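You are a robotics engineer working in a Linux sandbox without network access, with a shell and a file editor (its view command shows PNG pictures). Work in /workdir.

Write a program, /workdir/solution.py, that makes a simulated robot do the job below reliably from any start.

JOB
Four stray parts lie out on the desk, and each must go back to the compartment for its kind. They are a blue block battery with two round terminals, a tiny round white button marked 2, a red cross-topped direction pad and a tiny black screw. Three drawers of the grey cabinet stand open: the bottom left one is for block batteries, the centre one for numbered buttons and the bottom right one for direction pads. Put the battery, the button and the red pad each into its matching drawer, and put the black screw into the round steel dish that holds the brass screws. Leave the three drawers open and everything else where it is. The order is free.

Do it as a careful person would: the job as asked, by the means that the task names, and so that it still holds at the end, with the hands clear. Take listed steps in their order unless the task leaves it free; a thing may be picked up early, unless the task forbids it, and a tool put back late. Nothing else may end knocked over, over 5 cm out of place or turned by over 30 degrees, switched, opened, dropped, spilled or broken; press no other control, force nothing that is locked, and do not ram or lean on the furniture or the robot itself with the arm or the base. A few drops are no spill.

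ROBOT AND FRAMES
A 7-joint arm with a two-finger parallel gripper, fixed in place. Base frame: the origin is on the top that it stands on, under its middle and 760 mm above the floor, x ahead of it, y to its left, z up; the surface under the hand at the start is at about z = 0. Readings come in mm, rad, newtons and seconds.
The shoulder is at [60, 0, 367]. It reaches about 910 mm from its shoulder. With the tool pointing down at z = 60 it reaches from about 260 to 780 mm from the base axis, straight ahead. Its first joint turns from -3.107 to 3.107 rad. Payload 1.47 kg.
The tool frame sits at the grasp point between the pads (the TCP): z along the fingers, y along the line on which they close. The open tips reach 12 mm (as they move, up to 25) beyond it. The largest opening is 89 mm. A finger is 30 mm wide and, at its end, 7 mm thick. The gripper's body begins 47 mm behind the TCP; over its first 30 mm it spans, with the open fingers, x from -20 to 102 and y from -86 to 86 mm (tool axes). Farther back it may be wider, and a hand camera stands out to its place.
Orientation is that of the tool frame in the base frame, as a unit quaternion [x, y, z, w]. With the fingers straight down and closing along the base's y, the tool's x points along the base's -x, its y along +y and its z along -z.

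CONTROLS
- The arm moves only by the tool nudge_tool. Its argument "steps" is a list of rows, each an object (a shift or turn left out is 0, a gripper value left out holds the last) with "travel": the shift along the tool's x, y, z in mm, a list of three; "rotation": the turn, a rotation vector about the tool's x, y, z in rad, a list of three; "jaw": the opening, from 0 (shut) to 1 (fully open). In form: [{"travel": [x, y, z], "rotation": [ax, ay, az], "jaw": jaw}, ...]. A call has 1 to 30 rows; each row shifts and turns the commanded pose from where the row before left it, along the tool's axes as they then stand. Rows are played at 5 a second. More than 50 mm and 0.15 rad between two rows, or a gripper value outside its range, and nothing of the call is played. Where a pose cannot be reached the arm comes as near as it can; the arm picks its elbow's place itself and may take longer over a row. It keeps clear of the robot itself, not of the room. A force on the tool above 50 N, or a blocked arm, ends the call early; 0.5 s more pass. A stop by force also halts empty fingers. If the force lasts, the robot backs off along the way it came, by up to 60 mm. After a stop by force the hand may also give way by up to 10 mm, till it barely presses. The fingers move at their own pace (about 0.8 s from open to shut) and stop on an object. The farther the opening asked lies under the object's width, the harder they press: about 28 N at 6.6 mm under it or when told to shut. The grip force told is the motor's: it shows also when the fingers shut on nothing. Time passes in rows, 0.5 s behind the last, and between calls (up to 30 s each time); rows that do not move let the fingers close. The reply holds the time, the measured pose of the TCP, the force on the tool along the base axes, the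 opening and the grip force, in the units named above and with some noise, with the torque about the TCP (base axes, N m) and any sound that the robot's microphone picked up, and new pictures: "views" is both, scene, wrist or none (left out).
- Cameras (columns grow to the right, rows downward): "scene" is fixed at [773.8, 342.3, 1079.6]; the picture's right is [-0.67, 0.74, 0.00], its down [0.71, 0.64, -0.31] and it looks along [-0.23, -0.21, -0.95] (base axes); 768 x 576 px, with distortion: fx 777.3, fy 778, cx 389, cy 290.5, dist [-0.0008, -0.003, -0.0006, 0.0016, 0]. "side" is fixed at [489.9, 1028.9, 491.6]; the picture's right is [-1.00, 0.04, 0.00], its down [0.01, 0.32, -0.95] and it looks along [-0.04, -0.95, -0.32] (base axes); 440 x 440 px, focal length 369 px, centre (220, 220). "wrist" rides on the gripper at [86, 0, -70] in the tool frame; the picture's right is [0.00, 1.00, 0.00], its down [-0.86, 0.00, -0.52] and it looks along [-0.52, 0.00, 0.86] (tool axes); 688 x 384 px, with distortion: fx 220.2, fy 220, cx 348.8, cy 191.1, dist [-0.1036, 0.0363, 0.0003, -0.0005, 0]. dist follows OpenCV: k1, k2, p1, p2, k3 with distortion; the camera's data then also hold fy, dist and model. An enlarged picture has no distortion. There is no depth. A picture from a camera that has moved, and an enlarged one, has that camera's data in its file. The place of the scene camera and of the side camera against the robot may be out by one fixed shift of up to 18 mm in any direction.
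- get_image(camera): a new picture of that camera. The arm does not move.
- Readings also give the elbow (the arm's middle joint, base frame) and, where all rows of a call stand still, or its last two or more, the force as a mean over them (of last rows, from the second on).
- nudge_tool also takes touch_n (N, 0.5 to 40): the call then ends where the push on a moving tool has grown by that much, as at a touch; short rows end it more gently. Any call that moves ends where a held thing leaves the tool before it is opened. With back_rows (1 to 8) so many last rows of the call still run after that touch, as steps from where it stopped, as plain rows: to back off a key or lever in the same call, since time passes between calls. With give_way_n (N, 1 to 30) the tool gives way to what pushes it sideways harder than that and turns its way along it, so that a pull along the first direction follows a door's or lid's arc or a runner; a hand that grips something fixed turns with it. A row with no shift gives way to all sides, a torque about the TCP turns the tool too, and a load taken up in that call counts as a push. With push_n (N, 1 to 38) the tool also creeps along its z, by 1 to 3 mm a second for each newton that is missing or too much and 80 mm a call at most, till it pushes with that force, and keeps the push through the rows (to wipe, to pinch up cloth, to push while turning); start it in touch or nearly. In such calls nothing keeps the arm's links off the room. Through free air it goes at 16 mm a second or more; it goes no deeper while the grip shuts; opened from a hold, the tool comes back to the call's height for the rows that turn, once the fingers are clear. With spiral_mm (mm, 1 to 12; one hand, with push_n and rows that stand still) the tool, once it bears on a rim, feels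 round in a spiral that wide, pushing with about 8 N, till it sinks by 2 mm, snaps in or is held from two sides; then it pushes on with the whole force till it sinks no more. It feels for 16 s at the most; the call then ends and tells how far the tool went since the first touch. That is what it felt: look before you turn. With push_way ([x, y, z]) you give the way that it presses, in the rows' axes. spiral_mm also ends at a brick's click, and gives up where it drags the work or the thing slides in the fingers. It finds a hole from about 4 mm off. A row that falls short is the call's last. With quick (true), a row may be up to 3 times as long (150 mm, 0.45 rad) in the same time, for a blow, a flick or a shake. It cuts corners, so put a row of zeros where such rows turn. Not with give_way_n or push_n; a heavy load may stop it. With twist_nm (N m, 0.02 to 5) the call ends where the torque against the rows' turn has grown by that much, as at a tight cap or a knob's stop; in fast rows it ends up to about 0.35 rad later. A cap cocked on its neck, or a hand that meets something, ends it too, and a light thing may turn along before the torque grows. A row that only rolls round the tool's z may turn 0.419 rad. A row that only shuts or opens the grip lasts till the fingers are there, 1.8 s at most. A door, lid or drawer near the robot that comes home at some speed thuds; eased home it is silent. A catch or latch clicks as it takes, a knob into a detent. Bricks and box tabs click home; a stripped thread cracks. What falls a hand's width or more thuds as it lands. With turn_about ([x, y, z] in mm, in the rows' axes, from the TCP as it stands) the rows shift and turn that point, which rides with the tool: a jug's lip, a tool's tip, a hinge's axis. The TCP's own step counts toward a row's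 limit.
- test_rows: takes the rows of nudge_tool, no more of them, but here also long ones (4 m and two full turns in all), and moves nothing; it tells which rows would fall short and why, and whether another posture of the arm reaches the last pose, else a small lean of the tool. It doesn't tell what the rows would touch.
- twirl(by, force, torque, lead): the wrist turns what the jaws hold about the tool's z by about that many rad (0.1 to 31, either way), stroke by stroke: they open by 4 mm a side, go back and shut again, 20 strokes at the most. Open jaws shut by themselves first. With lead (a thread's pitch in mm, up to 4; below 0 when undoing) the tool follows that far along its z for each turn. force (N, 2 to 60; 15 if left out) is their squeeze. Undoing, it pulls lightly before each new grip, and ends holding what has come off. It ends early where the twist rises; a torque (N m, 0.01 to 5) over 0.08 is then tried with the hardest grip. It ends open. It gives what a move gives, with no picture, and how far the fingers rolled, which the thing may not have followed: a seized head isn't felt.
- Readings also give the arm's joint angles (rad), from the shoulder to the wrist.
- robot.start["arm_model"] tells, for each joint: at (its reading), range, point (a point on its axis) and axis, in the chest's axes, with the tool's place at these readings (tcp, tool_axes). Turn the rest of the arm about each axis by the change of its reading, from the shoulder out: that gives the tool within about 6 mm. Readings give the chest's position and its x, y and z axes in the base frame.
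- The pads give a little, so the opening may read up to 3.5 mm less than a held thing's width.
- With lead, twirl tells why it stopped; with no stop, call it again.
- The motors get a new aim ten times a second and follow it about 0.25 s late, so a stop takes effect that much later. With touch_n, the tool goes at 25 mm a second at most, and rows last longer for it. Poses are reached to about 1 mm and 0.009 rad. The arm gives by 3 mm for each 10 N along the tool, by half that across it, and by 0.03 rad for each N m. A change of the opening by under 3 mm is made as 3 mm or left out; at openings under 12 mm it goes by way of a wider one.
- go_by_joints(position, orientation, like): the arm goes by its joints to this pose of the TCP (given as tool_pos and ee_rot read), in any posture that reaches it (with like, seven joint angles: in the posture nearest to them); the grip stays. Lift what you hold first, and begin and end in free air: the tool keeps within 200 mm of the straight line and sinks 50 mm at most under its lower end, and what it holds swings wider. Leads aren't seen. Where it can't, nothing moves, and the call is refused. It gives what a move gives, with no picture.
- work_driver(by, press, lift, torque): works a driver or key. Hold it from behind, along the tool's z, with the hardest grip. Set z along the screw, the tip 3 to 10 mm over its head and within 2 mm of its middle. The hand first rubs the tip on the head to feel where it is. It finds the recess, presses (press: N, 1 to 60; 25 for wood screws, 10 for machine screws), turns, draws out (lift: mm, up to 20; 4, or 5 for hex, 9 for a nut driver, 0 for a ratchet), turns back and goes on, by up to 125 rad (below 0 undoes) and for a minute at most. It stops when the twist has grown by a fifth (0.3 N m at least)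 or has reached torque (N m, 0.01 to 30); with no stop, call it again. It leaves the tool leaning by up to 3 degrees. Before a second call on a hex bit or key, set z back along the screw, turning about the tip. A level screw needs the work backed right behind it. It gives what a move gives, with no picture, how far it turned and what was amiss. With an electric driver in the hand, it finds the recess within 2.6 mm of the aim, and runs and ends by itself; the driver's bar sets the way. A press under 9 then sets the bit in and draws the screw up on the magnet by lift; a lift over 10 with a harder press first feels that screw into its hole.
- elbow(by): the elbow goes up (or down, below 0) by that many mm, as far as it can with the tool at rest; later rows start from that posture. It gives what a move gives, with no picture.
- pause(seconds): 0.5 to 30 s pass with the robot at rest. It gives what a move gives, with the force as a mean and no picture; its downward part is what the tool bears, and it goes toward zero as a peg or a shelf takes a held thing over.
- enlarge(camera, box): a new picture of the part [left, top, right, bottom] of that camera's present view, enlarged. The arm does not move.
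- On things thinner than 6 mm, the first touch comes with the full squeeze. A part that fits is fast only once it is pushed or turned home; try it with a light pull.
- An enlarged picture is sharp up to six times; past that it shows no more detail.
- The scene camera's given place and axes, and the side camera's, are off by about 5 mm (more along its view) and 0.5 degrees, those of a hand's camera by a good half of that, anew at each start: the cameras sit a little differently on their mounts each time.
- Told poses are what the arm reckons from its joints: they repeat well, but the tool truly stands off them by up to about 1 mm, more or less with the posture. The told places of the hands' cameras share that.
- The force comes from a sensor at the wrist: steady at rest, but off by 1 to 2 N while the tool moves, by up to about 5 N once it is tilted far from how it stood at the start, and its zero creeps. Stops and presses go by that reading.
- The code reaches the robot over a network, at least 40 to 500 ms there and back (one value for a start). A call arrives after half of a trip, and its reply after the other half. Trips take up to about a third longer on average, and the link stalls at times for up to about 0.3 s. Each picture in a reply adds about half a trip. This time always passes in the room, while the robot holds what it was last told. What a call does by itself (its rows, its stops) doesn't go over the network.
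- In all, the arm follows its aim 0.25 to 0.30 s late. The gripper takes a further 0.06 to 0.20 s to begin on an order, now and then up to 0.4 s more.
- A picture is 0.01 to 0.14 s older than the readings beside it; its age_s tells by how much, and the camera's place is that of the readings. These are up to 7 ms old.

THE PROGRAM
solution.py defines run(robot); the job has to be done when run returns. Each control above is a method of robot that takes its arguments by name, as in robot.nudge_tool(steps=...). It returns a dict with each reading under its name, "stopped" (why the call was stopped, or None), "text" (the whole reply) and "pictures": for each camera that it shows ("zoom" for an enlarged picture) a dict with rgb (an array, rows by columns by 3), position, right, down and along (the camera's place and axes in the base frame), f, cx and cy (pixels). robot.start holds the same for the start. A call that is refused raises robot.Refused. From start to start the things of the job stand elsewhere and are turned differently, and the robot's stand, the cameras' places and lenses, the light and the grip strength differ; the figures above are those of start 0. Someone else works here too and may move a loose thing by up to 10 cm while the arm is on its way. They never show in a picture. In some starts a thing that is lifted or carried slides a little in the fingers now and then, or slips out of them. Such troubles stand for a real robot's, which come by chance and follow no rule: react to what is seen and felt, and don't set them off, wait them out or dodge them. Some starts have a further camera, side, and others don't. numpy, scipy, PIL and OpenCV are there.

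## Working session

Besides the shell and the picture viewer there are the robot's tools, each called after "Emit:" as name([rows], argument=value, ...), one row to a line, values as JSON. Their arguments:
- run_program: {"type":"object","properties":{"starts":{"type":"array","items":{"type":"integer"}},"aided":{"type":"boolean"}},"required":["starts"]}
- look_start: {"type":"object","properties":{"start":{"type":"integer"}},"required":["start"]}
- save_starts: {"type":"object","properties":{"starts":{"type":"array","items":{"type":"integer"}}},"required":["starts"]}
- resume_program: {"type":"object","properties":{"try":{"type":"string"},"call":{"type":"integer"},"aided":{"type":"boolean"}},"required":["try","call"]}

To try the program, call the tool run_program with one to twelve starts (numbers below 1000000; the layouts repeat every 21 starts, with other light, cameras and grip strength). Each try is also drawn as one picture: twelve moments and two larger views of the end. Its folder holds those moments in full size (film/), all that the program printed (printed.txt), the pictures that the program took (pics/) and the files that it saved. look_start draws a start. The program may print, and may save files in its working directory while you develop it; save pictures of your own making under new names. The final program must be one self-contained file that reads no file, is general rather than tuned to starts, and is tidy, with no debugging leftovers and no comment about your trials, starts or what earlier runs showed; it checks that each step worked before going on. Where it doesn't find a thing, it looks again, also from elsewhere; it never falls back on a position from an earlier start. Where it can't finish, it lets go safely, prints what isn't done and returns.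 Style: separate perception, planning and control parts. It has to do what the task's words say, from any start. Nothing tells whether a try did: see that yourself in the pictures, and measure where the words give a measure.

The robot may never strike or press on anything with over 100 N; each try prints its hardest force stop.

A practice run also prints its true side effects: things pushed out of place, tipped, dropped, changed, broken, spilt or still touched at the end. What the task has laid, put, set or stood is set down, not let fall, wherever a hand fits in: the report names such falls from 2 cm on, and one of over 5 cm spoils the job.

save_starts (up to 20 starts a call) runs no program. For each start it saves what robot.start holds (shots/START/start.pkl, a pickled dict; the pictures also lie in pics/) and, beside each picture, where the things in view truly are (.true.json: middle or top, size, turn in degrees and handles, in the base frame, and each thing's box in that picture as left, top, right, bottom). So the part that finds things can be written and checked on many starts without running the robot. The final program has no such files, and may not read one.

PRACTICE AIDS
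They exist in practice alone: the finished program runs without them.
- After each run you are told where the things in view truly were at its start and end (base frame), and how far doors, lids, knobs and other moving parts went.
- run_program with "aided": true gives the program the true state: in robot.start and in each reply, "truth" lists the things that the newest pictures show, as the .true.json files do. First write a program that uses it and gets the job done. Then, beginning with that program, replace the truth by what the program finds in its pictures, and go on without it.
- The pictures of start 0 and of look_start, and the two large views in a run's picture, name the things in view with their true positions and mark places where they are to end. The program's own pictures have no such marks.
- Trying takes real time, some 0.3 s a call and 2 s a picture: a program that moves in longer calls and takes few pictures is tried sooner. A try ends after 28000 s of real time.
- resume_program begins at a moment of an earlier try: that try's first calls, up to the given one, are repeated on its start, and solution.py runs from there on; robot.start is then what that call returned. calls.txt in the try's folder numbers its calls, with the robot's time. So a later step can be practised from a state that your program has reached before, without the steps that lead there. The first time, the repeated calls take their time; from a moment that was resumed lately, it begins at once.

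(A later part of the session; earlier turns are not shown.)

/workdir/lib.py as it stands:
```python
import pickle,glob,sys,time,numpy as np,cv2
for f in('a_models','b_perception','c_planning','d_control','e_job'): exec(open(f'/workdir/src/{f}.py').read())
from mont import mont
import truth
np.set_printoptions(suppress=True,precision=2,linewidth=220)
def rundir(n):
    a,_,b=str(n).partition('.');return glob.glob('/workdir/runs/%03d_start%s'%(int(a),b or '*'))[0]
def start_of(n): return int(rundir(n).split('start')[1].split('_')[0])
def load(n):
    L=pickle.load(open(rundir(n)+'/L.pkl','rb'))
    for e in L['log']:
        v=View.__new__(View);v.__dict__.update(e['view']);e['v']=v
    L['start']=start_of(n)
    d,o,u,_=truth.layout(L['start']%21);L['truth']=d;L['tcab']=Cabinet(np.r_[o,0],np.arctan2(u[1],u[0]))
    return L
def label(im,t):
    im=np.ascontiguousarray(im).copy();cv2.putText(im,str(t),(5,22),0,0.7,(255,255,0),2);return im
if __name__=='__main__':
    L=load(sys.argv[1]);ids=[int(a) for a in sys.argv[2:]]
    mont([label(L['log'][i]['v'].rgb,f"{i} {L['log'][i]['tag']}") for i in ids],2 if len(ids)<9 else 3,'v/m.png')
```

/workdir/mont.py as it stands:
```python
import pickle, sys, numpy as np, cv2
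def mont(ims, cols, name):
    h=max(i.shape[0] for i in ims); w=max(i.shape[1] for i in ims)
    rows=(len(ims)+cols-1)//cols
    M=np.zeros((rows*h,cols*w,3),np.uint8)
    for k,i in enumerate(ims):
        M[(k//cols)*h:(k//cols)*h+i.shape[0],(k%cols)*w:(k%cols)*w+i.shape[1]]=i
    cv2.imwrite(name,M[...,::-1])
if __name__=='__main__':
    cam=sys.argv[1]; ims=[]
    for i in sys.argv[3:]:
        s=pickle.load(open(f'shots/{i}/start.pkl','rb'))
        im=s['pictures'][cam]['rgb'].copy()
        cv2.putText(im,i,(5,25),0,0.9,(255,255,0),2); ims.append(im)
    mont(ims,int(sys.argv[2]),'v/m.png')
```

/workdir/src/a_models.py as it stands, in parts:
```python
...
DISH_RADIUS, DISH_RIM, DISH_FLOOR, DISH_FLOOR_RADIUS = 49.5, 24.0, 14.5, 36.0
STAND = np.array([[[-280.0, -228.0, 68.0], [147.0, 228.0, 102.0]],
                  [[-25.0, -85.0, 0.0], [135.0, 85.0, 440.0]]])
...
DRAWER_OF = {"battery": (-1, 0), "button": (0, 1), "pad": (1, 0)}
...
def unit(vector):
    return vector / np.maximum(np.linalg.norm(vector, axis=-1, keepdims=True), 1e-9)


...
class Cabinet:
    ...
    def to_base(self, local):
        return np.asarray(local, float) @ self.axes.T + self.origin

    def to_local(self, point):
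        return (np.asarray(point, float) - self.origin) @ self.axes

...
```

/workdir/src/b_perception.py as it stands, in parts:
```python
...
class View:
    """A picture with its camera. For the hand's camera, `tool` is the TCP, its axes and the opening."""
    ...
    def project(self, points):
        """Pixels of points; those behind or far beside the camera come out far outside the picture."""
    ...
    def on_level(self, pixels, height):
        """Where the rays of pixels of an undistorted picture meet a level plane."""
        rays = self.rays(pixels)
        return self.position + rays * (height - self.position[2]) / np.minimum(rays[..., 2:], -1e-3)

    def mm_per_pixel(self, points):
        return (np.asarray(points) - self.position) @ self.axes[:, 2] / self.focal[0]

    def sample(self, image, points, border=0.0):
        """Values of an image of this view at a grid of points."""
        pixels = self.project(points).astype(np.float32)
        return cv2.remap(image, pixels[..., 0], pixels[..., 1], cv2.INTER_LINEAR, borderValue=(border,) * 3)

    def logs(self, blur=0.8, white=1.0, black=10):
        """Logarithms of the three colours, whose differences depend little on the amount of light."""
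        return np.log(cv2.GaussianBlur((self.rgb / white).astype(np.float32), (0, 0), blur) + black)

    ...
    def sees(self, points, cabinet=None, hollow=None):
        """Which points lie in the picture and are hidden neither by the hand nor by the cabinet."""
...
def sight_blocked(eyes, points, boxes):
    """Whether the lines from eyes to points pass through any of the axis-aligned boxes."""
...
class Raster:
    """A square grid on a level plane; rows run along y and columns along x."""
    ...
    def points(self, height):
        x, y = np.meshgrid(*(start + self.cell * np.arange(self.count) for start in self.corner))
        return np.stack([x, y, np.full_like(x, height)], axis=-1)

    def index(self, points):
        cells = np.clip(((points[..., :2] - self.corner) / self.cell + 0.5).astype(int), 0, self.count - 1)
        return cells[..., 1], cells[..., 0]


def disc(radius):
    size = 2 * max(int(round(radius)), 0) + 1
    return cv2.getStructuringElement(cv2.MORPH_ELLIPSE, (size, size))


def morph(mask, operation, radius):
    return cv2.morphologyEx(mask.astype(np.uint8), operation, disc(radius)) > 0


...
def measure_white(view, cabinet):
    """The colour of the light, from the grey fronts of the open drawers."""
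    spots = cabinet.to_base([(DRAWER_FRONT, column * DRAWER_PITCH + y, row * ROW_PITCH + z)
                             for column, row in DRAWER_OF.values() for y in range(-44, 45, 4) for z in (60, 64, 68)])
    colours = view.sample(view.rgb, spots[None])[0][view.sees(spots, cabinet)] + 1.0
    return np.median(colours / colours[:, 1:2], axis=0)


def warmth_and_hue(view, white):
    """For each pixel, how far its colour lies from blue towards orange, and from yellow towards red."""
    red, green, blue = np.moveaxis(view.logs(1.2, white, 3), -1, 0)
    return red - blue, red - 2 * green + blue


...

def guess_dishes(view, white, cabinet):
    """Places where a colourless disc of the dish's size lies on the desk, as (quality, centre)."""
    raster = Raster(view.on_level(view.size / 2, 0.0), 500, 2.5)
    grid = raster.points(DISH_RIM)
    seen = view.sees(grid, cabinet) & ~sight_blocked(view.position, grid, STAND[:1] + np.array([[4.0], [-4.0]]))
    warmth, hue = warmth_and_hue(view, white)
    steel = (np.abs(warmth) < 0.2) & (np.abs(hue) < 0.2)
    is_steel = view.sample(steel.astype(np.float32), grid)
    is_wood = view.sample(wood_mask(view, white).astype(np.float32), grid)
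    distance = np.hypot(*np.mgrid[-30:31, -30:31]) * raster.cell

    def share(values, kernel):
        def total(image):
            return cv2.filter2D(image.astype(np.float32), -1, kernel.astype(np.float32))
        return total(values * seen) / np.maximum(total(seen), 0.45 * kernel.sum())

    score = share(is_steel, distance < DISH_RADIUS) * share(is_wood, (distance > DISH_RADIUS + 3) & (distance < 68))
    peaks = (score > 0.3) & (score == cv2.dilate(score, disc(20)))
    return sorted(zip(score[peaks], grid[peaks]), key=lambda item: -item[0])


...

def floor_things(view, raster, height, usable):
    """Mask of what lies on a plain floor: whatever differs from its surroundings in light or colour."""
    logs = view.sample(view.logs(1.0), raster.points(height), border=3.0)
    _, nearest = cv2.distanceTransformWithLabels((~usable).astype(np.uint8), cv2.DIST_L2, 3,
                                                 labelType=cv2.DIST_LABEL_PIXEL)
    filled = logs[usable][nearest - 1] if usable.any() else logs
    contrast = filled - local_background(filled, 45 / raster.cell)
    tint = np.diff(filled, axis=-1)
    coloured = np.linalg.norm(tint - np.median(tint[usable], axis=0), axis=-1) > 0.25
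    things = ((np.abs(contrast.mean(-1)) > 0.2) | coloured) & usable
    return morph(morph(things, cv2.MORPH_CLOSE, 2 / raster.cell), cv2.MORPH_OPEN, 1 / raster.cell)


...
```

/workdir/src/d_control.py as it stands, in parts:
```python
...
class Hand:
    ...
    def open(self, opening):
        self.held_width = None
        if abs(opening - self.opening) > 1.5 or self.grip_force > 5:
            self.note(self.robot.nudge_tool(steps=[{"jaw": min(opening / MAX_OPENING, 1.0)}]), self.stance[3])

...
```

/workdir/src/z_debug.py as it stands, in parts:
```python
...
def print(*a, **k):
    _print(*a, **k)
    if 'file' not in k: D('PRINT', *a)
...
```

View /workdir/v/m.png

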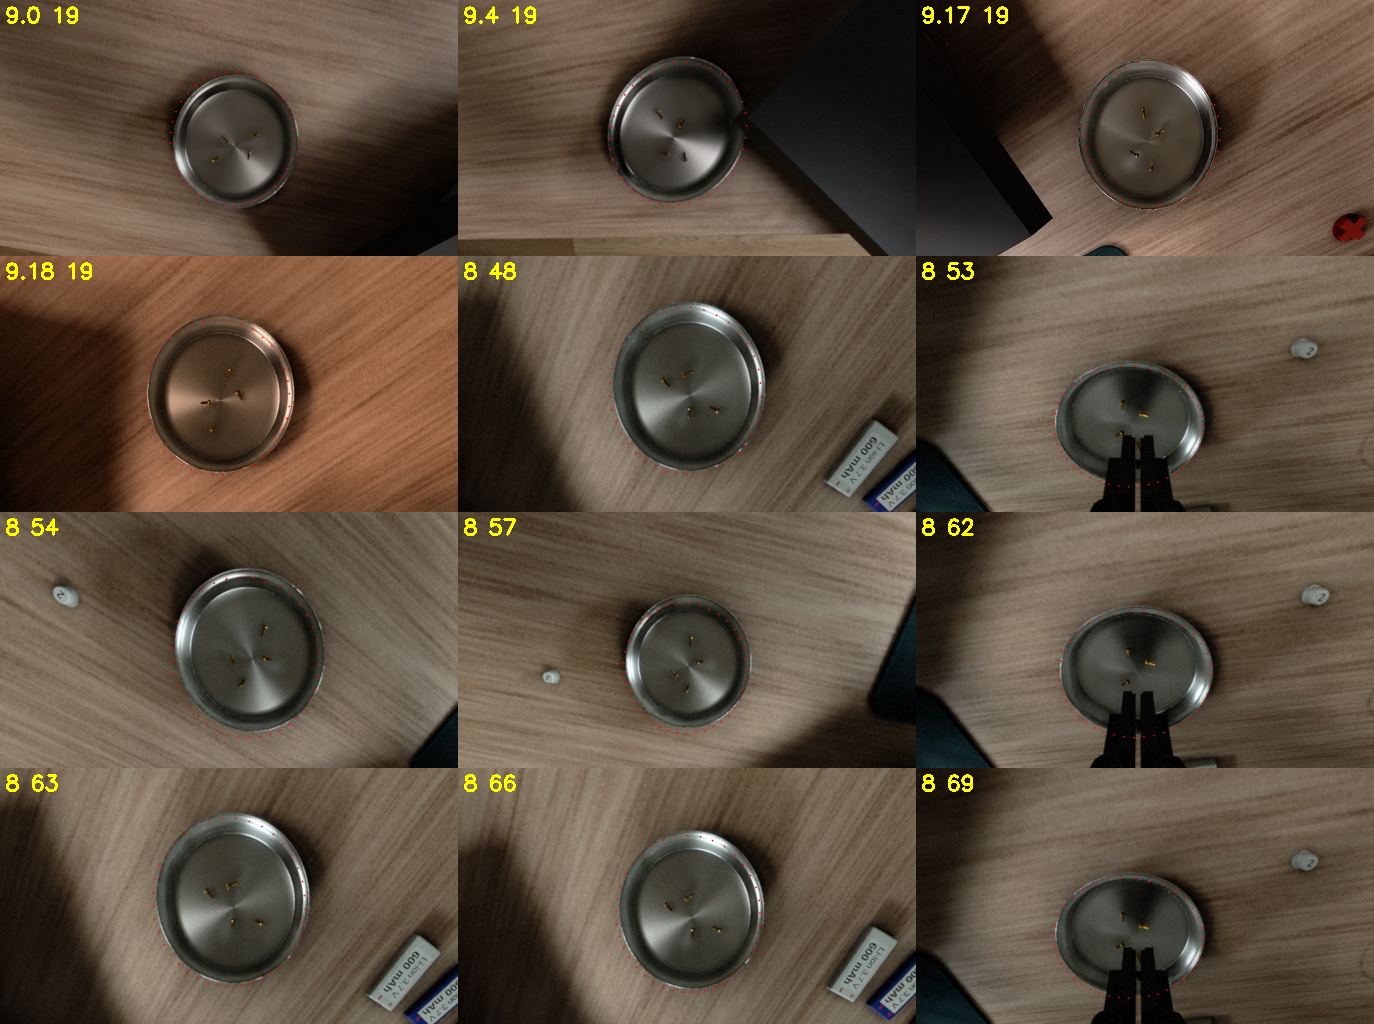

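```bash
cd /workdir && python3 - <<'E'
s=open('src/b_perception.py').read()
a=s.index("def guess_dishes");b=s.index("def floor_things")
s=s[:a]+'''def find_dishes(view, cabinet, near, half_width):
    """Places around `near` where edges run in a circle of the dish's size, as (quality, centre of the rim)."""
    raster = Raster(near, half_width, max(half_width / 250, 1.0))
    grid = raster.points(DISH_RIM)
    seen = view.sees(grid, cabinet) & ~sight_blocked(view.position, grid, STAND + np.array([[-2.0], [2.0]]))
    seen = morph(seen, cv2.MORPH_ERODE, 2).astype(np.float32)
    light = view.sample(view.logs(0.6 * raster.cell / max(view.mm_per_pixel(near), 0.2)).mean(-1), grid)
    along_y, along_x = np.gradient(light, raster.cell)
    strength, direction = seen * np.tanh(np.hypot(along_x, along_y) / 0.04), np.arctan2(along_y, along_x)
    y, x = raster.cell * np.mgrid[-55:56, -55:56]
    ring = np.exp(-((np.hypot(x, y) - DISH_RADIUS + 1.5) / 3.0) ** 2)
    radial = sum(cv2.filter2D(strength * wave(2 * direction), -1, ring * wave(2 * np.arctan2(y, x)))
                 for wave in (np.cos, np.sin))
    score = radial / np.maximum(cv2.filter2D(seen, -1, ring), 0.65 * ring.sum())
    peaks = (score > 0.25) & (score == cv2.dilate(score, disc(25 / raster.cell)))
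    return sorted(zip(score[peaks], grid[peaks]), key=lambda sighting: -sighting[0])


def brass_area(view, white, rim_centre):
    """How many square mm of a dish's floor have the colour of brass."""
    grid = Raster(rim_centre, 28.0, 0.5).points(DISH_FLOOR)
    warmth, hue = (view.sample(image, grid) for image in warmth_and_hue(view, white))
    return ((warmth > np.median(warmth) + 0.25) & (hue < 0.1)).sum() * 0.25


'''+s[b:]
open('src/b_perception.py','w').write(s)
E
cat > t20.py <<'E'
exec(open('lib.py').read().split("if __name__")[0])
for n in ('9.0','9.4','9.11','9.17','9.18','8','9.12'):
    L=load(n);cab=L['tcab'];w=measure_white([e['v'] for e in L['log'] if e['tag']=='find_cabinet'][1],cab);P=np.r_[L['truth']['screw dish']['centre'][:2],24.]
    G=[];t=time.time()
    for i,e in enumerate(L['log']):
        v=e['v']
        if e['tag']=='look_over' and i<12: G+=[(round(float(q),2),int(np.linalg.norm(c-P))) for q,c in find_dishes(v,cab,v.on_level(v.size/2,0),450)]
        if e['tag'] in('dish','examine_dish','dish_in_place'):
            print('  ',n,i,e['tag'],[(round(float(q),2),(c-P)[:2],brass_area(v,w,c)) for q,c in find_dishes(v,cab,P+[4,-3,0],120)])
    print(n,cab.to_local(P),P,sorted(G,reverse=True),time.time()-t)
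E
python3 t20.py
```

```text
   9.0 19 dish [(0.74, array([1., 0.]), np.float64(72.25))]
9.0 [430.63 328.8   24.  ] [245. 188.  24.] [(0.73, 5), (0.69, 10), (0.67, 12), (0.46, 24), (0.37, 690), (0.37, 472), (0.36, 381), (0.35, 487), (0.35, 466), (0.34, 400), (0.34, 383), (0.33, 616), (0.33, 299), (0.33, 230), (0.32, 466), (0.32, 457), (0.32, 407), (0.3, 585), (0.3, 316), (0.29, 486), (0.29, 321), (0.29, 85), (0.28, 808), (0.28, 663), (0.28, 290), (0.28, 95), (0.27, 511), (0.27, 368), (0.27, 80), (0.26, 772), (0.26, 615), (0.26, 410), (0.25, 492), (0.25, 100), (0.25, 99), (0.25, 92)] 3.088594436645508
   9.4 19 dish [(0.75, array([ 4., -4.]), np.float64(65.0))]
9.4 [482.95 352.85  24.  ] [156. 243.  24.] [(0.63, 24), (0.62, 1), (0.42, 33), (0.4, 506), (0.38, 502), (0.36, 737), (0.35, 533), (0.35, 492), (0.35, 417), (0.35, 407), (0.34, 428), (0.34, 7), (0.3, 374), (0.29, 405), (0.29, 120), (0.27, 460), (0.27, 457), (0.27, 342), (0.26, 847), (0.26, 661), (0.26, 511), (0.26, 68), (0.25, 781), (0.25, 415)] 3.0183234214782715
9.11 [478.71 430.63  24.  ] [ 185. -104.   24.] [(0.84, 5), (0.77, 26), (0.53, 403), (0.4, 561), (0.36, 411), (0.33, 565), (0.3, 786), (0.29, 300), (0.28, 402), (0.28, 316), (0.27, 578), (0.27, 436), (0.26, 468), (0.25, 399)] 2.9242327213287354
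   9.17 19 dish [(0.7, array([0., 2.]), np.float64(77.5))]
9.17 [352. 373.  24.] [ 212. -120.   24.] [(0.7, 5), (0.65, 4), (0.59, 4), (0.44, 411), (0.39, 288), (0.38, 4), (0.36, 699), (0.35, 510), (0.34, 190), (0.34, 117), (0.33, 306), (0.32, 384), (0.31, 93), (0.3, 663), (0.3, 171), (0.29, 449), (0.28, 376), (0.28, 344), (0.28, 223), (0.28, 204), (0.28, 45), (0.27, 773), (0.27, 288), (0.27, 271), (0.27, 161), (0.26, 792), (0.26, 788), (0.26, 602), (0.26, 378), (0.26, 347), (0.25, 550), (0.25, 153)] 3.1535515785217285
   9.18 19 dish [(0.72, array([3., 6.]), np.float64(90.5))]
9.18 [404.47 207.89  24.  ] [279. 184.  24.] [(0.79, 4), (0.7, 36), (0.67, 5), (0.53, 28), (0.45, 5), (0.4, 481), (0.38, 570), (0.36, 423), (0.36, 361), (0.35, 465), (0.35, 337), (0.34, 309), (0.32, 161), (0.32, 29), (0.31, 654), (0.31, 608), (0.31, 587), (0.31, 515), (0.31, 453), (0.31, 175), (0.3, 467), (0.3, 366), (0.29, 485), (0.29, 474), (0.28, 479), (0.28, 453), (0.28, 383), (0.28, 342), (0.28, 97), (0.27, 189), (0.27, 172), (0.25, 377), (0.25, 274)] 3.006850481033325
   8 48 examine_dish [(0.66, array([3., 4.]), np.float64(83.75)), (0.26, array([-88., -20.]), np.float64(674.0))]
   8 53 dish_in_place [(0.65, array([1., 3.]), np.float64(124.5)), (0.28, array([-50., -76.]), np.float64(0.0))]
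   8 54 examine_dish [(0.65, array([ 5., -2.]), np.float64(79.5))]
   8 57 examine_dish [(0.66, array([ 6., -4.]), np.float64(86.5))]
   8 62 dish_in_place [(0.67, array([2., 3.]), np.float64(101.0)), (0.29, array([-50., -76.]), np.float64(0.0))]
   8 63 examine_dish [(0.66, array([4., 4.]), np.float64(88.25)), (0.26, array([-88., -21.]), np.float64(649.0))]
   8 66 examine_dish [(0.68, array([4., 4.]), np.float64(80.5)), (0.25, array([-87.,  -9.]), np.float64(628.75))]
   8 69 dish_in_place [(0.66, array([1., 3.]), np.float64(136.75)), (0.29, array([-33., -86.]), np.float64(0.0))]
8 [285.67 268.7   24.  ] [320. 128.  24.] [(0.78, 3), (0.74, 7), (0.73, 8), (0.52, 4), (0.42, 304), (0.4, 535), (0.36, 569), (0.36, 330), (0.33, 408), (0.32, 159), (0.3, 154), (0.29, 359), (0.26, 469), (0.26, 245), (0.26, 229)] 3.784489154815674
9.12 [410. 534.  24.] [  61. -249.   24.] [(0.6, 4), (0.5, 4), (0.49, 857), (0.43, 286), (0.4, 259), (0.39, 516), (0.39, 332), (0.38, 664), (0.36, 489), (0.36, 322), (0.35, 489), (0.35, 278), (0.34, 554), (0.34, 179), (0.32, 822), (0.31, 903), (0.31, 573), (0.31, 445), (0.31, 438), (0.3, 331), (0.29, 913), (0.29, 577), (0.29, 539), (0.29, 501), (0.28, 579), (0.28, 505), (0.28, 268), (0.28, 167), (0.27, 508), (0.27, 239), (0.27, 238), (0.27, 224), (0.27, 194), (0.27, 98), (0.26, 521), (0.26, 244), (0.26, 234), (0.25, 175)] 2.2322399616241455
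```

```bash
cd /workdir && grep -v "find_parts\|guess_dish" runs/009_start11/log.txt | sed -e 's/ w 88.[0-9]//; s/F \[[^]]*\] //; s/  */ /g' | cut -c1-200 | tail -62; echo; grep -v "find_parts\|guess_dish" runs/009_start12/log.txt | sed -e 's/ w 88.[0-9]//; s/F \[[^]]*\] //; s/  */ /g'| cut -c1-260 | tail -32; python3 -c "
import pickle,numpy as np
s=pickle.load(open('shots/0/start.pkl','rb'));print(s['arm_model'])"
```

```text
 guess_cabinet [Cab([ 146. -754.] 45.00), 8.013974] 0.4s
 #1 nudge 4 [ 244.5 -248.3 362.5] q [-1. -0.6 0.1 2.5 0. 1.3 2.2] 
 #2 go_by 0 [ 133.2 -378. 310.4] q [-1.3 -0.6 -0.2 2.8 0.3 0.4 2.4] 
LOOK 0 find_cabinet f 205 eye [ 70. -287. 325.] [124. -0. -32.]
 guess_cabinet [Cab([ 150. -740.] 45.00), 5.5600104] 0.5s
LOOK 1 find_cabinet f 442 eye [ 70. -287. 325.] [124. -0. -32.]
 guess_cabinet [Cab([ 148. -738.] 46.00), 5.5582814] 0.1s
 fit_cabinet [Cab([ 153.6 -750.9] 44.96), 0.79] 0.0s
LOOK 2 find_cabinet f 205 eye [ 70. -287. 325.] [124. -0. -32.]
 measure_wood [0.2 0.2] 0.0s
 #7 nudge 17 [351.6 101.9 301.2] q [-1. 0.1 -0.1 2. 0.1 0.9 2.1] 
 #8 nudge 17 [453.6 -74.2 294.9] q [-0.7 0.8 -0. 1. -0.2 1.4 1.8] 
LOOK 3 look_over f 489 eye [386. -68. 384.] [221. 0. 14.]
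 #11 nudge 10 [245.6 -65.2 286.4] q [-1. 0.9 -0. 0.9 -0.2 1.3 1.4] 
LOOK 4 look_over f 483 eye [179. -60. 376.] [221. -0. 14.]
LOOK 5 look_at_fingers f 522 eye [179. -61. 376.] [221. -0. 14.]
 #15 nudge 11 [236.7 165.7 294.3] q [-1.1 0. -0.1 2.1 -0.3 0.9 1.4] 
LOOK 6 look_over f 510 eye [168. 168. 383.] [224. 0. 14.]
LOOK 7 look_at_fingers f 522 eye [168. 168. 383.] [224. 0. 14.]
 #19 nudge 12 [238. 410.6 297. ] q [-1.6 -0.7 0. 2.8 -0.2 0.9 0.9] 
LOOK 8 look_over f 516 eye [169. 412. 385.] [224. 0. 13.]
 #22 nudge 6 [318.3 355.9 293.1] q [-1.5 -0.7 0.3 2.8 -0.1 1. 1.3] 
 #23 nudge 8 [450. 387.3 289.9] q [-1.3 -1. 0.7 2.8 0.2 1.3 1.7] 
LOOK 9 look_over f 410 eye [393. 407. 384.] [206. -1. 19.]
 #26 nudge 11 [447. 149.5 286.7] q [-1.9 0.2 1.3 2.1 -0.5 1.2 2.3] 
LOOK 10 look_over f 411 eye [389. 169. 381.] [207. -0. 18.]
 #29 nudge 27 [318. 65.2 223.4] q [-1.9 0.8 1.2 1.7 -0.8 1.3 0.3] 
 #30 nudge 27 [189. -18.7 158.4] q [-1.7 1.1 1. 1.5 -1.5 1.2 -1.3] 
LOOK 11 look_at_front f 452 eye [296. -2. 177.] [413. -0. -30.]
 #33 nudge 19 [180.7 -34.7 176.8] q [-1.5 1.3 1. 0.7 -1. 1.5 -0.7] 
 #34 nudge 19 [168.3 -51. 195. ] q [-1.8 1.1 1. 1.2 -1.1 1.1 0.5] 
 #35 nudge 6 [ 69. -51.1 195. ] q [-1.7 1.3 1. 0.9 -1. 1.2 0.2] 
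LOOK 12 examine_drawer f 394 eye [ 37. -110. 285.] [288. 0. 14.]
 #38 nudge 7 [ 71.1 60.2 252. ] q [-2.2 1. 1.2 1.4 -1. 1.1 0.4] 
LOOK 13 examine_drawer f 365 eye [ 32. 2. 339.] [283. 0. 12.]
 #41 nudge 8 [ 63.3 182.7 177.5] q [-2.6 0.9 1.2 1.9 -1. 0.9 0.3] 
LOOK 14 examine_drawer f 382 eye [ 29. 117. 261.] [289. 0. 9.]
 #44 nudge 12 [302.3 274.9 140.2] q [-2.8 0.7 1.5 2.6 -1. 0.8 0.7] 
LOOK 15 inspect f 491 eye [263. 199. 212.] [289. -0. 1.]
 #47 nudge 4 [288.9 238.1 122. ] q [-2.6 0.7 1.3 2.4 -1.1 0.8 0.8] 
LOOK 16 inspect f 624 eye [249. 163. 194.] [288. -0. 1.]
 #50 nudge 6 [264.3 323.3 123.8] q [-3. 0.7 1.4 2.6 -1.1 0.8 0.6] 
LOOK 17 inspect f 556 eye [225. 247. 194.] [289. 0. 0.]
 #53 nudge 13 [217.4 346.1 122.1] q [-3. 0.5 1.4 2.6 -1. 0.6 1.3] 
LOOK 18 inspect f 635 eye [132. 328. 193.] [238. -0. 0.]
 #56 nudge 8 [359.3 306.3 136.1] q [-3. 0.4 1.8 2.8 -0.9 0.6 1.9] 
 #57 nudge 11 [501.3 384.1 146.7] q [-2.5 1.8 1.7 2.9 -1.5 2. 3.1] 
PRINT skip dish the arm did not get where it was sent (None)
 test_rows 2 row 2 (row 2: joint 2, 7 at its end (1 is at the shoulder); short by 56.0 mm and 0.157 rad; another posture of the arm reaches the last pose)
 test_rows 2 row 2 (row 2: joint 2, 7 at its end (1 is at the shoulder); short by 36.0 mm and 0.14 rad; another posture of the arm reaches the last pose)
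 test_rows 3 row 3 (row 3: joint 2, 7 at its end (1 is at the shoulder); short by 56.0 mm and 0.157 rad; another posture of the arm reaches the last pose)
 #62 nudge 15 [326.8 115.8 249.1] q [-2.1 1.4 1.8 2. -1.6 2. 2.3] 
LOOK 19 calib f 696 eye [263. 119. 341.] [222. -0. 17.]
 #65 nudge 19 [249.3 119.3 99.4] q [-2.3 1.7 1.6 1.9 -1.7 1.6 0.8] 
LOOK 20 calib f 492 eye [212. 42. 171.] [291. 0. 1.]
 #68 nudge 9 [288.8 237.7 229.3] q [-3. 1.8 1.8 2.7 -1.8 1.5 0.8] 
LOOK 21 calib f 757 eye [274. 198. 332.] [296. -0. 28.]
 #71 nudge 23 [267.7 102.7 118.1] q [-2.1 1.5 1.6 1.8 -1.6 1.7 -0.3] 
LOOK 22 calib f 780 eye [335. 34. 171.] [360. -0. -11.]
 #74 nudge 19 [225.9 109.3 258.4] q [-2.2 1.5 1.9 1.6 -1.4 1.9 -1.7] 
LOOK 23 calib f 761 eye [297. 141. 337.] [428. 0. 6.]
PRINT not done: battery, button, pad, screw

 guess_cabinet [Cab([500. 284.] 180.00), 5.9811053] 0.5s
 #1 nudge 7 [282.8 215.2 446.5] q [ 0.6 -0.6 0.1 2.2 0.1 1.5 -2.4] 
 #2 go_by 0 [395. 190.6 309.5] q [ 0.5 -0.6 -0.1 2.8 0.5 0.5 2.3] 
LOOK 0 find_cabinet f 205 eye [328. 102. 325.] [233. 0. -31.]
 guess_cabinet [Cab([465. 275.] 180.00), 3.8867795] 0.5s
LOOK 1 find_cabinet f 338 eye [328. 102. 325.] [233. 0. -31.]
 guess_cabinet [Cab([467. 279.] 180.00), 4.443933] 0.1s
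 fit_cabinet [Cab([470. 285.7] 180.93), 0.57] 0.0s
LOOK 2 find_cabinet f 205 eye [328. 102. 325.] [233. 0. -31.]
 measure_wood [0.3 0.3] 0.0s
 #7 nudge 28 [ 428.6 -110.1 285.9] q [ 0.9 0.1 0.8 2.1 -0.2 1.4 2.8] 
LOOK 3 look_over f 363 eye [397. -66. 383.] [307. -0. 22.]
 #10 nudge 11 [ 212.7 -114.9 282. ] q [ 0.7 0.1 0.6 2. -0.4 1.3 2.4] 
LOOK 4 look_over f 360 eye [182. -70. 379.] [306. 0. 22.]
LOOK 5 look_at_fingers f 517 eye [182. -70. 379.] [306. 0. 22.]
 #14 nudge 12 [204.4 126.9 285.2] q [ 0.6 -0.7 0.3 2.8 -0.2 1.1 1.9] 
LOOK 6 look_over f 364 eye [175. 172. 383.] [306. 0. 22.]
LOOK 7 look_at_fingers f 517 eye [175. 172. 383.] [306. 0. 22.]
 #18 nudge 11 [192.3 361.9 285.5] q [ 0.2 -1.2 -0.3 3. -0.6 1.2 1.4] 
LOOK 8 look_over f 372 eye [167. 411. 383.] [299. -0. 22.]
 #21 nudge 5 [126.5 387.8 285.6] q [ 0.2 -0.8 -0.4 2.8 -0.7 1. 1.4] 
 #22 nudge 13 [226. 475.8 284. ] q [-0. -1.5 -1. 2.9 -0.9 1.2 -0.1] 
 #23 nudge 13 [428.3 460.1 282.6] q [-0.4 -1.7 -1. 2.7 -0.7 1.9 -1.5] 
LOOK 9 look_over f 361 eye [392. 425. 381.] [406. 0. 23.]
PRINT stopped: no clear way leads there
PRINT not done: battery, button, pad, screw
{'at': [0.77091, 0.0576, 0.12671, 1.8326, -0.00803, 1.2507, -2.23891], 'range': [[-3.05433, 3.05433], [-2.02458, 2.05949], [-3.05433, 3.05433], [-0.05236, 3.15905], [-3.05433, 3.05433], [-1.65806, 3.10669], [-3.05433, 3.05433]], 'point': [[60.0, 0.0, 0.0], [60.0, 0.0, 0.0], [72.1, 11.8, 292.5], [104.8, 52.7, 289.6], [322.5, 326.1, 255.8], [322.5, 326.1, 255.8], [369.9, 385.7, 158.9]], 'axis': [[0.0, 0.0, 1.0], [-0.6968, 0.7172, 0.0], [0.0413, 0.0401, 0.9983], [-0.7817, 0.6236, 0.0073], [0.5904, 0.7437, -0.3135], [-0.7833, 0.6216, -0.0003], [0.001, 0.0008, -1.0]], 'slides': [False, False, False, False, False, False, False], 'tcp': [370.0, 385.9, 9.1], 'tool_axes':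 [[-1.0, 0.0028, -0.001], [0.0028, 1.0, 0.0008], [0.001, 0.0008, -1.0]]}
```

```bash
cd /workdir && cat > solution.py <<'E'
def run(robot):
    print(robot.start["joint angles"], robot.start["elbow"], robot.start["clock"])
    for by in (300, 300, -60, 60):
        try:
            r = robot.elbow(by=by)
            print(by, r["joint angles"], r["elbow"], r["tool_pos"], r["clock"], r["stopped"], r["text"][:300].replace("\n", " | ") if by == 300 else "")
        except robot.Refused as e:
            print("refused", e)
E
sed -n 50,58p runs/009_start11/calls.txt | cut -c1-120
```

```text
50 73.5 s nudge_tool
51 73.6 s enlarge
52 74.6 s test_rows
53 77.8 s nudge_tool
54 77.9 s enlarge
55 78.8 s test_rows
56 81.0 s nudge_tool
57 84.7 s nudge_tool
58 85.3 s test_rows
```

Emit:
resume_program(try="009_start11", call=53, aided=true)

```text
start 11: the program ran to its end; ended at 83 s after 4 calls; force stops 0; side effects: none; picture: runs/010_start11/film.png
truly, at the start (base frame, mm): block battery middle [203.0, -422.0, 24.0], turned -170.0 degrees; bottom left spares cabinet drawer inside top [233.0, -829.0, 12.0], turned 135.0 degrees; face button middle [217.0, -460.0, 5.0], turned 29.0 degrees; middle middle spares cabinet drawer inside top [151.0, -747.0, 89.0], turned 135.0 degrees; red direction pad middle [139.0, -419.0, 4.0], turned 76.0 degrees; bottom right spares cabinet drawer inside top [69.0, -665.0, 12.0], turned 135.0 degrees; screw dish middle [185.0, -104.0, 12.0], turned -46.0 degrees; repair card middle [495.0, -396.0, 0.0], turned 135.0 degrees; white cell pack middle [93.0, -476.0, 5.0], turned 138.0 degrees
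truly, at the end (base frame, mm): block battery middle [203.0, -422.0, 24.0], turned -170.0 degrees; bottom left spares cabinet drawer inside top [233.0, -829.0, 12.0], turned 135.0 degrees; face button middle [217.0, -460.0, 5.0], turned 29.0 degrees; middle middle spares cabinet drawer inside top [151.0, -747.0, 89.0], turned 135.0 degrees; red direction pad middle [139.0, -419.0, 4.0], turned 76.0 degrees; bottom right spares cabinet drawer inside top [69.0, -665.0, 12.0], turned 135.0 degrees; screw dish middle [185.0, -104.0, 12.0], turned -46.0 degrees; white cell pack middle [93.0, -476.0, 5.0], turned 138.0 degrees; blue pry tool middle [-85.0, -326.0, 4.0], turned 142.0 degrees; blue cell pack middle [66.0, -508.0, 5.0], turned 130.0 degrees; black cell pack middle [39.0, -541.0, 5.0], turned 141.0 degrees; side lead plug middle [-163.0, -282.0, 35.0], turned 118.0 degrees; left motor lead middle [-145.0, -238.0, 29.0]; silver-faced rumble motor middle [-136.0, -233.0, 12.0], turned 131.0 degrees; charge key middle [-115.0, -516.0, 27.0], slid to -0.0 (shut 0.0, open 2.0); red side lead middle [-173.0, -286.0, 36.0]
truly, parts that move: charge key slides from 0 (shut) to 2 (open) mm: -0 at the start, -0 to -0 on the way, -0 at the end; isopropyl alcohol spray trigger turns from 0 (shut) to 20 (open) degrees: -0 at the start, -0 to -0 on the way, -0 at the end; bottom right spares cabinet drawer slides from 0 (shut) to 125 (open) mm: 120 at the start, 120 to 120 on the way, 120 at the end; middle middle spares cabinet drawer slides from 0 (shut) to 125 (open) mm: 120 at the start, 120 to 120 on the way, 120 at the end; bottom left spares cabinet drawer slides from 0 (shut) to 125 (open) mm: 120 at the start, 120 to 120 on the way, 120 at the end; left trigger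 turns from 0 (shut) to 18 (open) degrees: -0 at the start, -0 to -0 on the way, -0 at the end; top middle spares cabinet drawer slides from 0 (shut) to 125 (open) mm: 0 at the start, 0 to 0 on the way, 0 at the end; top left spares cabinet drawer slides from 0 (shut) to 125 (open) mm: 0 at the start, 0 to 0 on the way, 0 at the end
[-3.04, 0.522, 1.353, 2.606, -0.951, 0.642, 1.257] [-90.0, -67.0, 615.1] 77.8
300 [-2.738, 0.187, 1.107, 2.662, -0.419, 0.429, 0.876] [6.8, -74.0, 651.2] [63.6, -352.2, 121.5] 79.2 None clock: 79.2 | tool_pos: [63.6, -352.2, 121.5] | ee_rot: [-0.484, 0.875, 0.001, 0.0] | force: [0.2, 0.1, 0.1] | torque: [-0.02, 0.03, -0.01] | width: 88.7 | gripper_force: 0.0 | joint angles: [-2.738, 0.187, 1.107, 2.662, -0.419, 0.429, 0.876] | elbow: [6.8, -74.0, 651.2] | out of reach, approached as far as the arm c
300 [-2.74, 0.188, 1.107, 2.66, -0.421, 0.429, 0.878] [7.1, -73.9, 650.1] [63.2, -352.5, 121.6] 80.1 None clock: 80.1 | tool_pos: [63.2, -352.5, 121.6] | ee_rot: [-0.483, 0.875, 0.0, -0.001] | force: [0.6, 0.1, 0.0] | torque: [0.0, 0.08, -0.01] | width: 88.7 | gripper_force: 0.0 | joint angles: [-2.74, 0.188, 1.107, 2.66, -0.421, 0.429, 0.878] | elbow: [7.1, -73.9, 650.1] | out of reach, approached as far as the arm can:
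-60 [-3.037, 0.522, 1.351, 2.604, -0.951, 0.644, 1.257] [-89.9, -67.1, 614.8] [63.6, -352.2, 121.5] 81.4 None 
60 [-2.742, 0.188, 1.108, 2.662, -0.421, 0.429, 0.88] [7.1, -74.0, 649.9] [63.4, -352.2, 121.5] 82.8 None
```

```bash
cd /workdir && cat > t21.py <<'E'
exec(open('lib.py').read().split("if __name__")[0])
M=pickle.load(open('mounts.pkl','rb'));C=[]
def corrected(v,m):
    w=View.__new__(View);w.__dict__.update(v.__dict__);w.mount_error=m[:3];w.axes=Rotation.from_rotvec(v.tool[1]@m[3:6]/1000).as_matrix()@v.axes;return w
for n,m in M.items():
    L=load(n);cab=L['tcab']
    for e in L['log']:
        v=corrected(e['v'],m);eye=cab.to_local(v.position)
        for d in DRAWER_OF.values():
          for s in(-1,1):
            p=np.array([84,d[0]*116+s*33.5,d[1]*77+47.]);P=cab.to_base(p);px=v.project(P)
            if v.sees(P,cab) and (px>35).all() and (px<v.size-35).all():
                side=unit(eye-p)[1]*s
                if side>.25:
                    sc=v.mm_per_pixel(P);r=int(22/sc);c=cv2.resize(cv2.getRectSubPix(v.rgb,(2*r,2*r),tuple(px)),(330,330),interpolation=cv2.INTER_CUBIC)
                    c=(255*(c/255.)**.7).astype(np.uint8)
                    for q in [(75,40),(91,40),(91,53),(75,53)]:
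                        u=(v.project(cab.to_base([q[0],d[0]*116+s*32.5,d[1]*77+q[1]]))-px)*165/r+165;cv2.circle(c,tuple(u.astype(int)),2,(255,0,0),-1)
                    C.append((side/sc,label(c,'%.2f %.2f'%(side,sc))))
C.sort(key=lambda c:-c[0]);mont([c[1] for c in C[:8]],4,'v/m.png')
E
python3 t21.py
```

```text
(no output)
```

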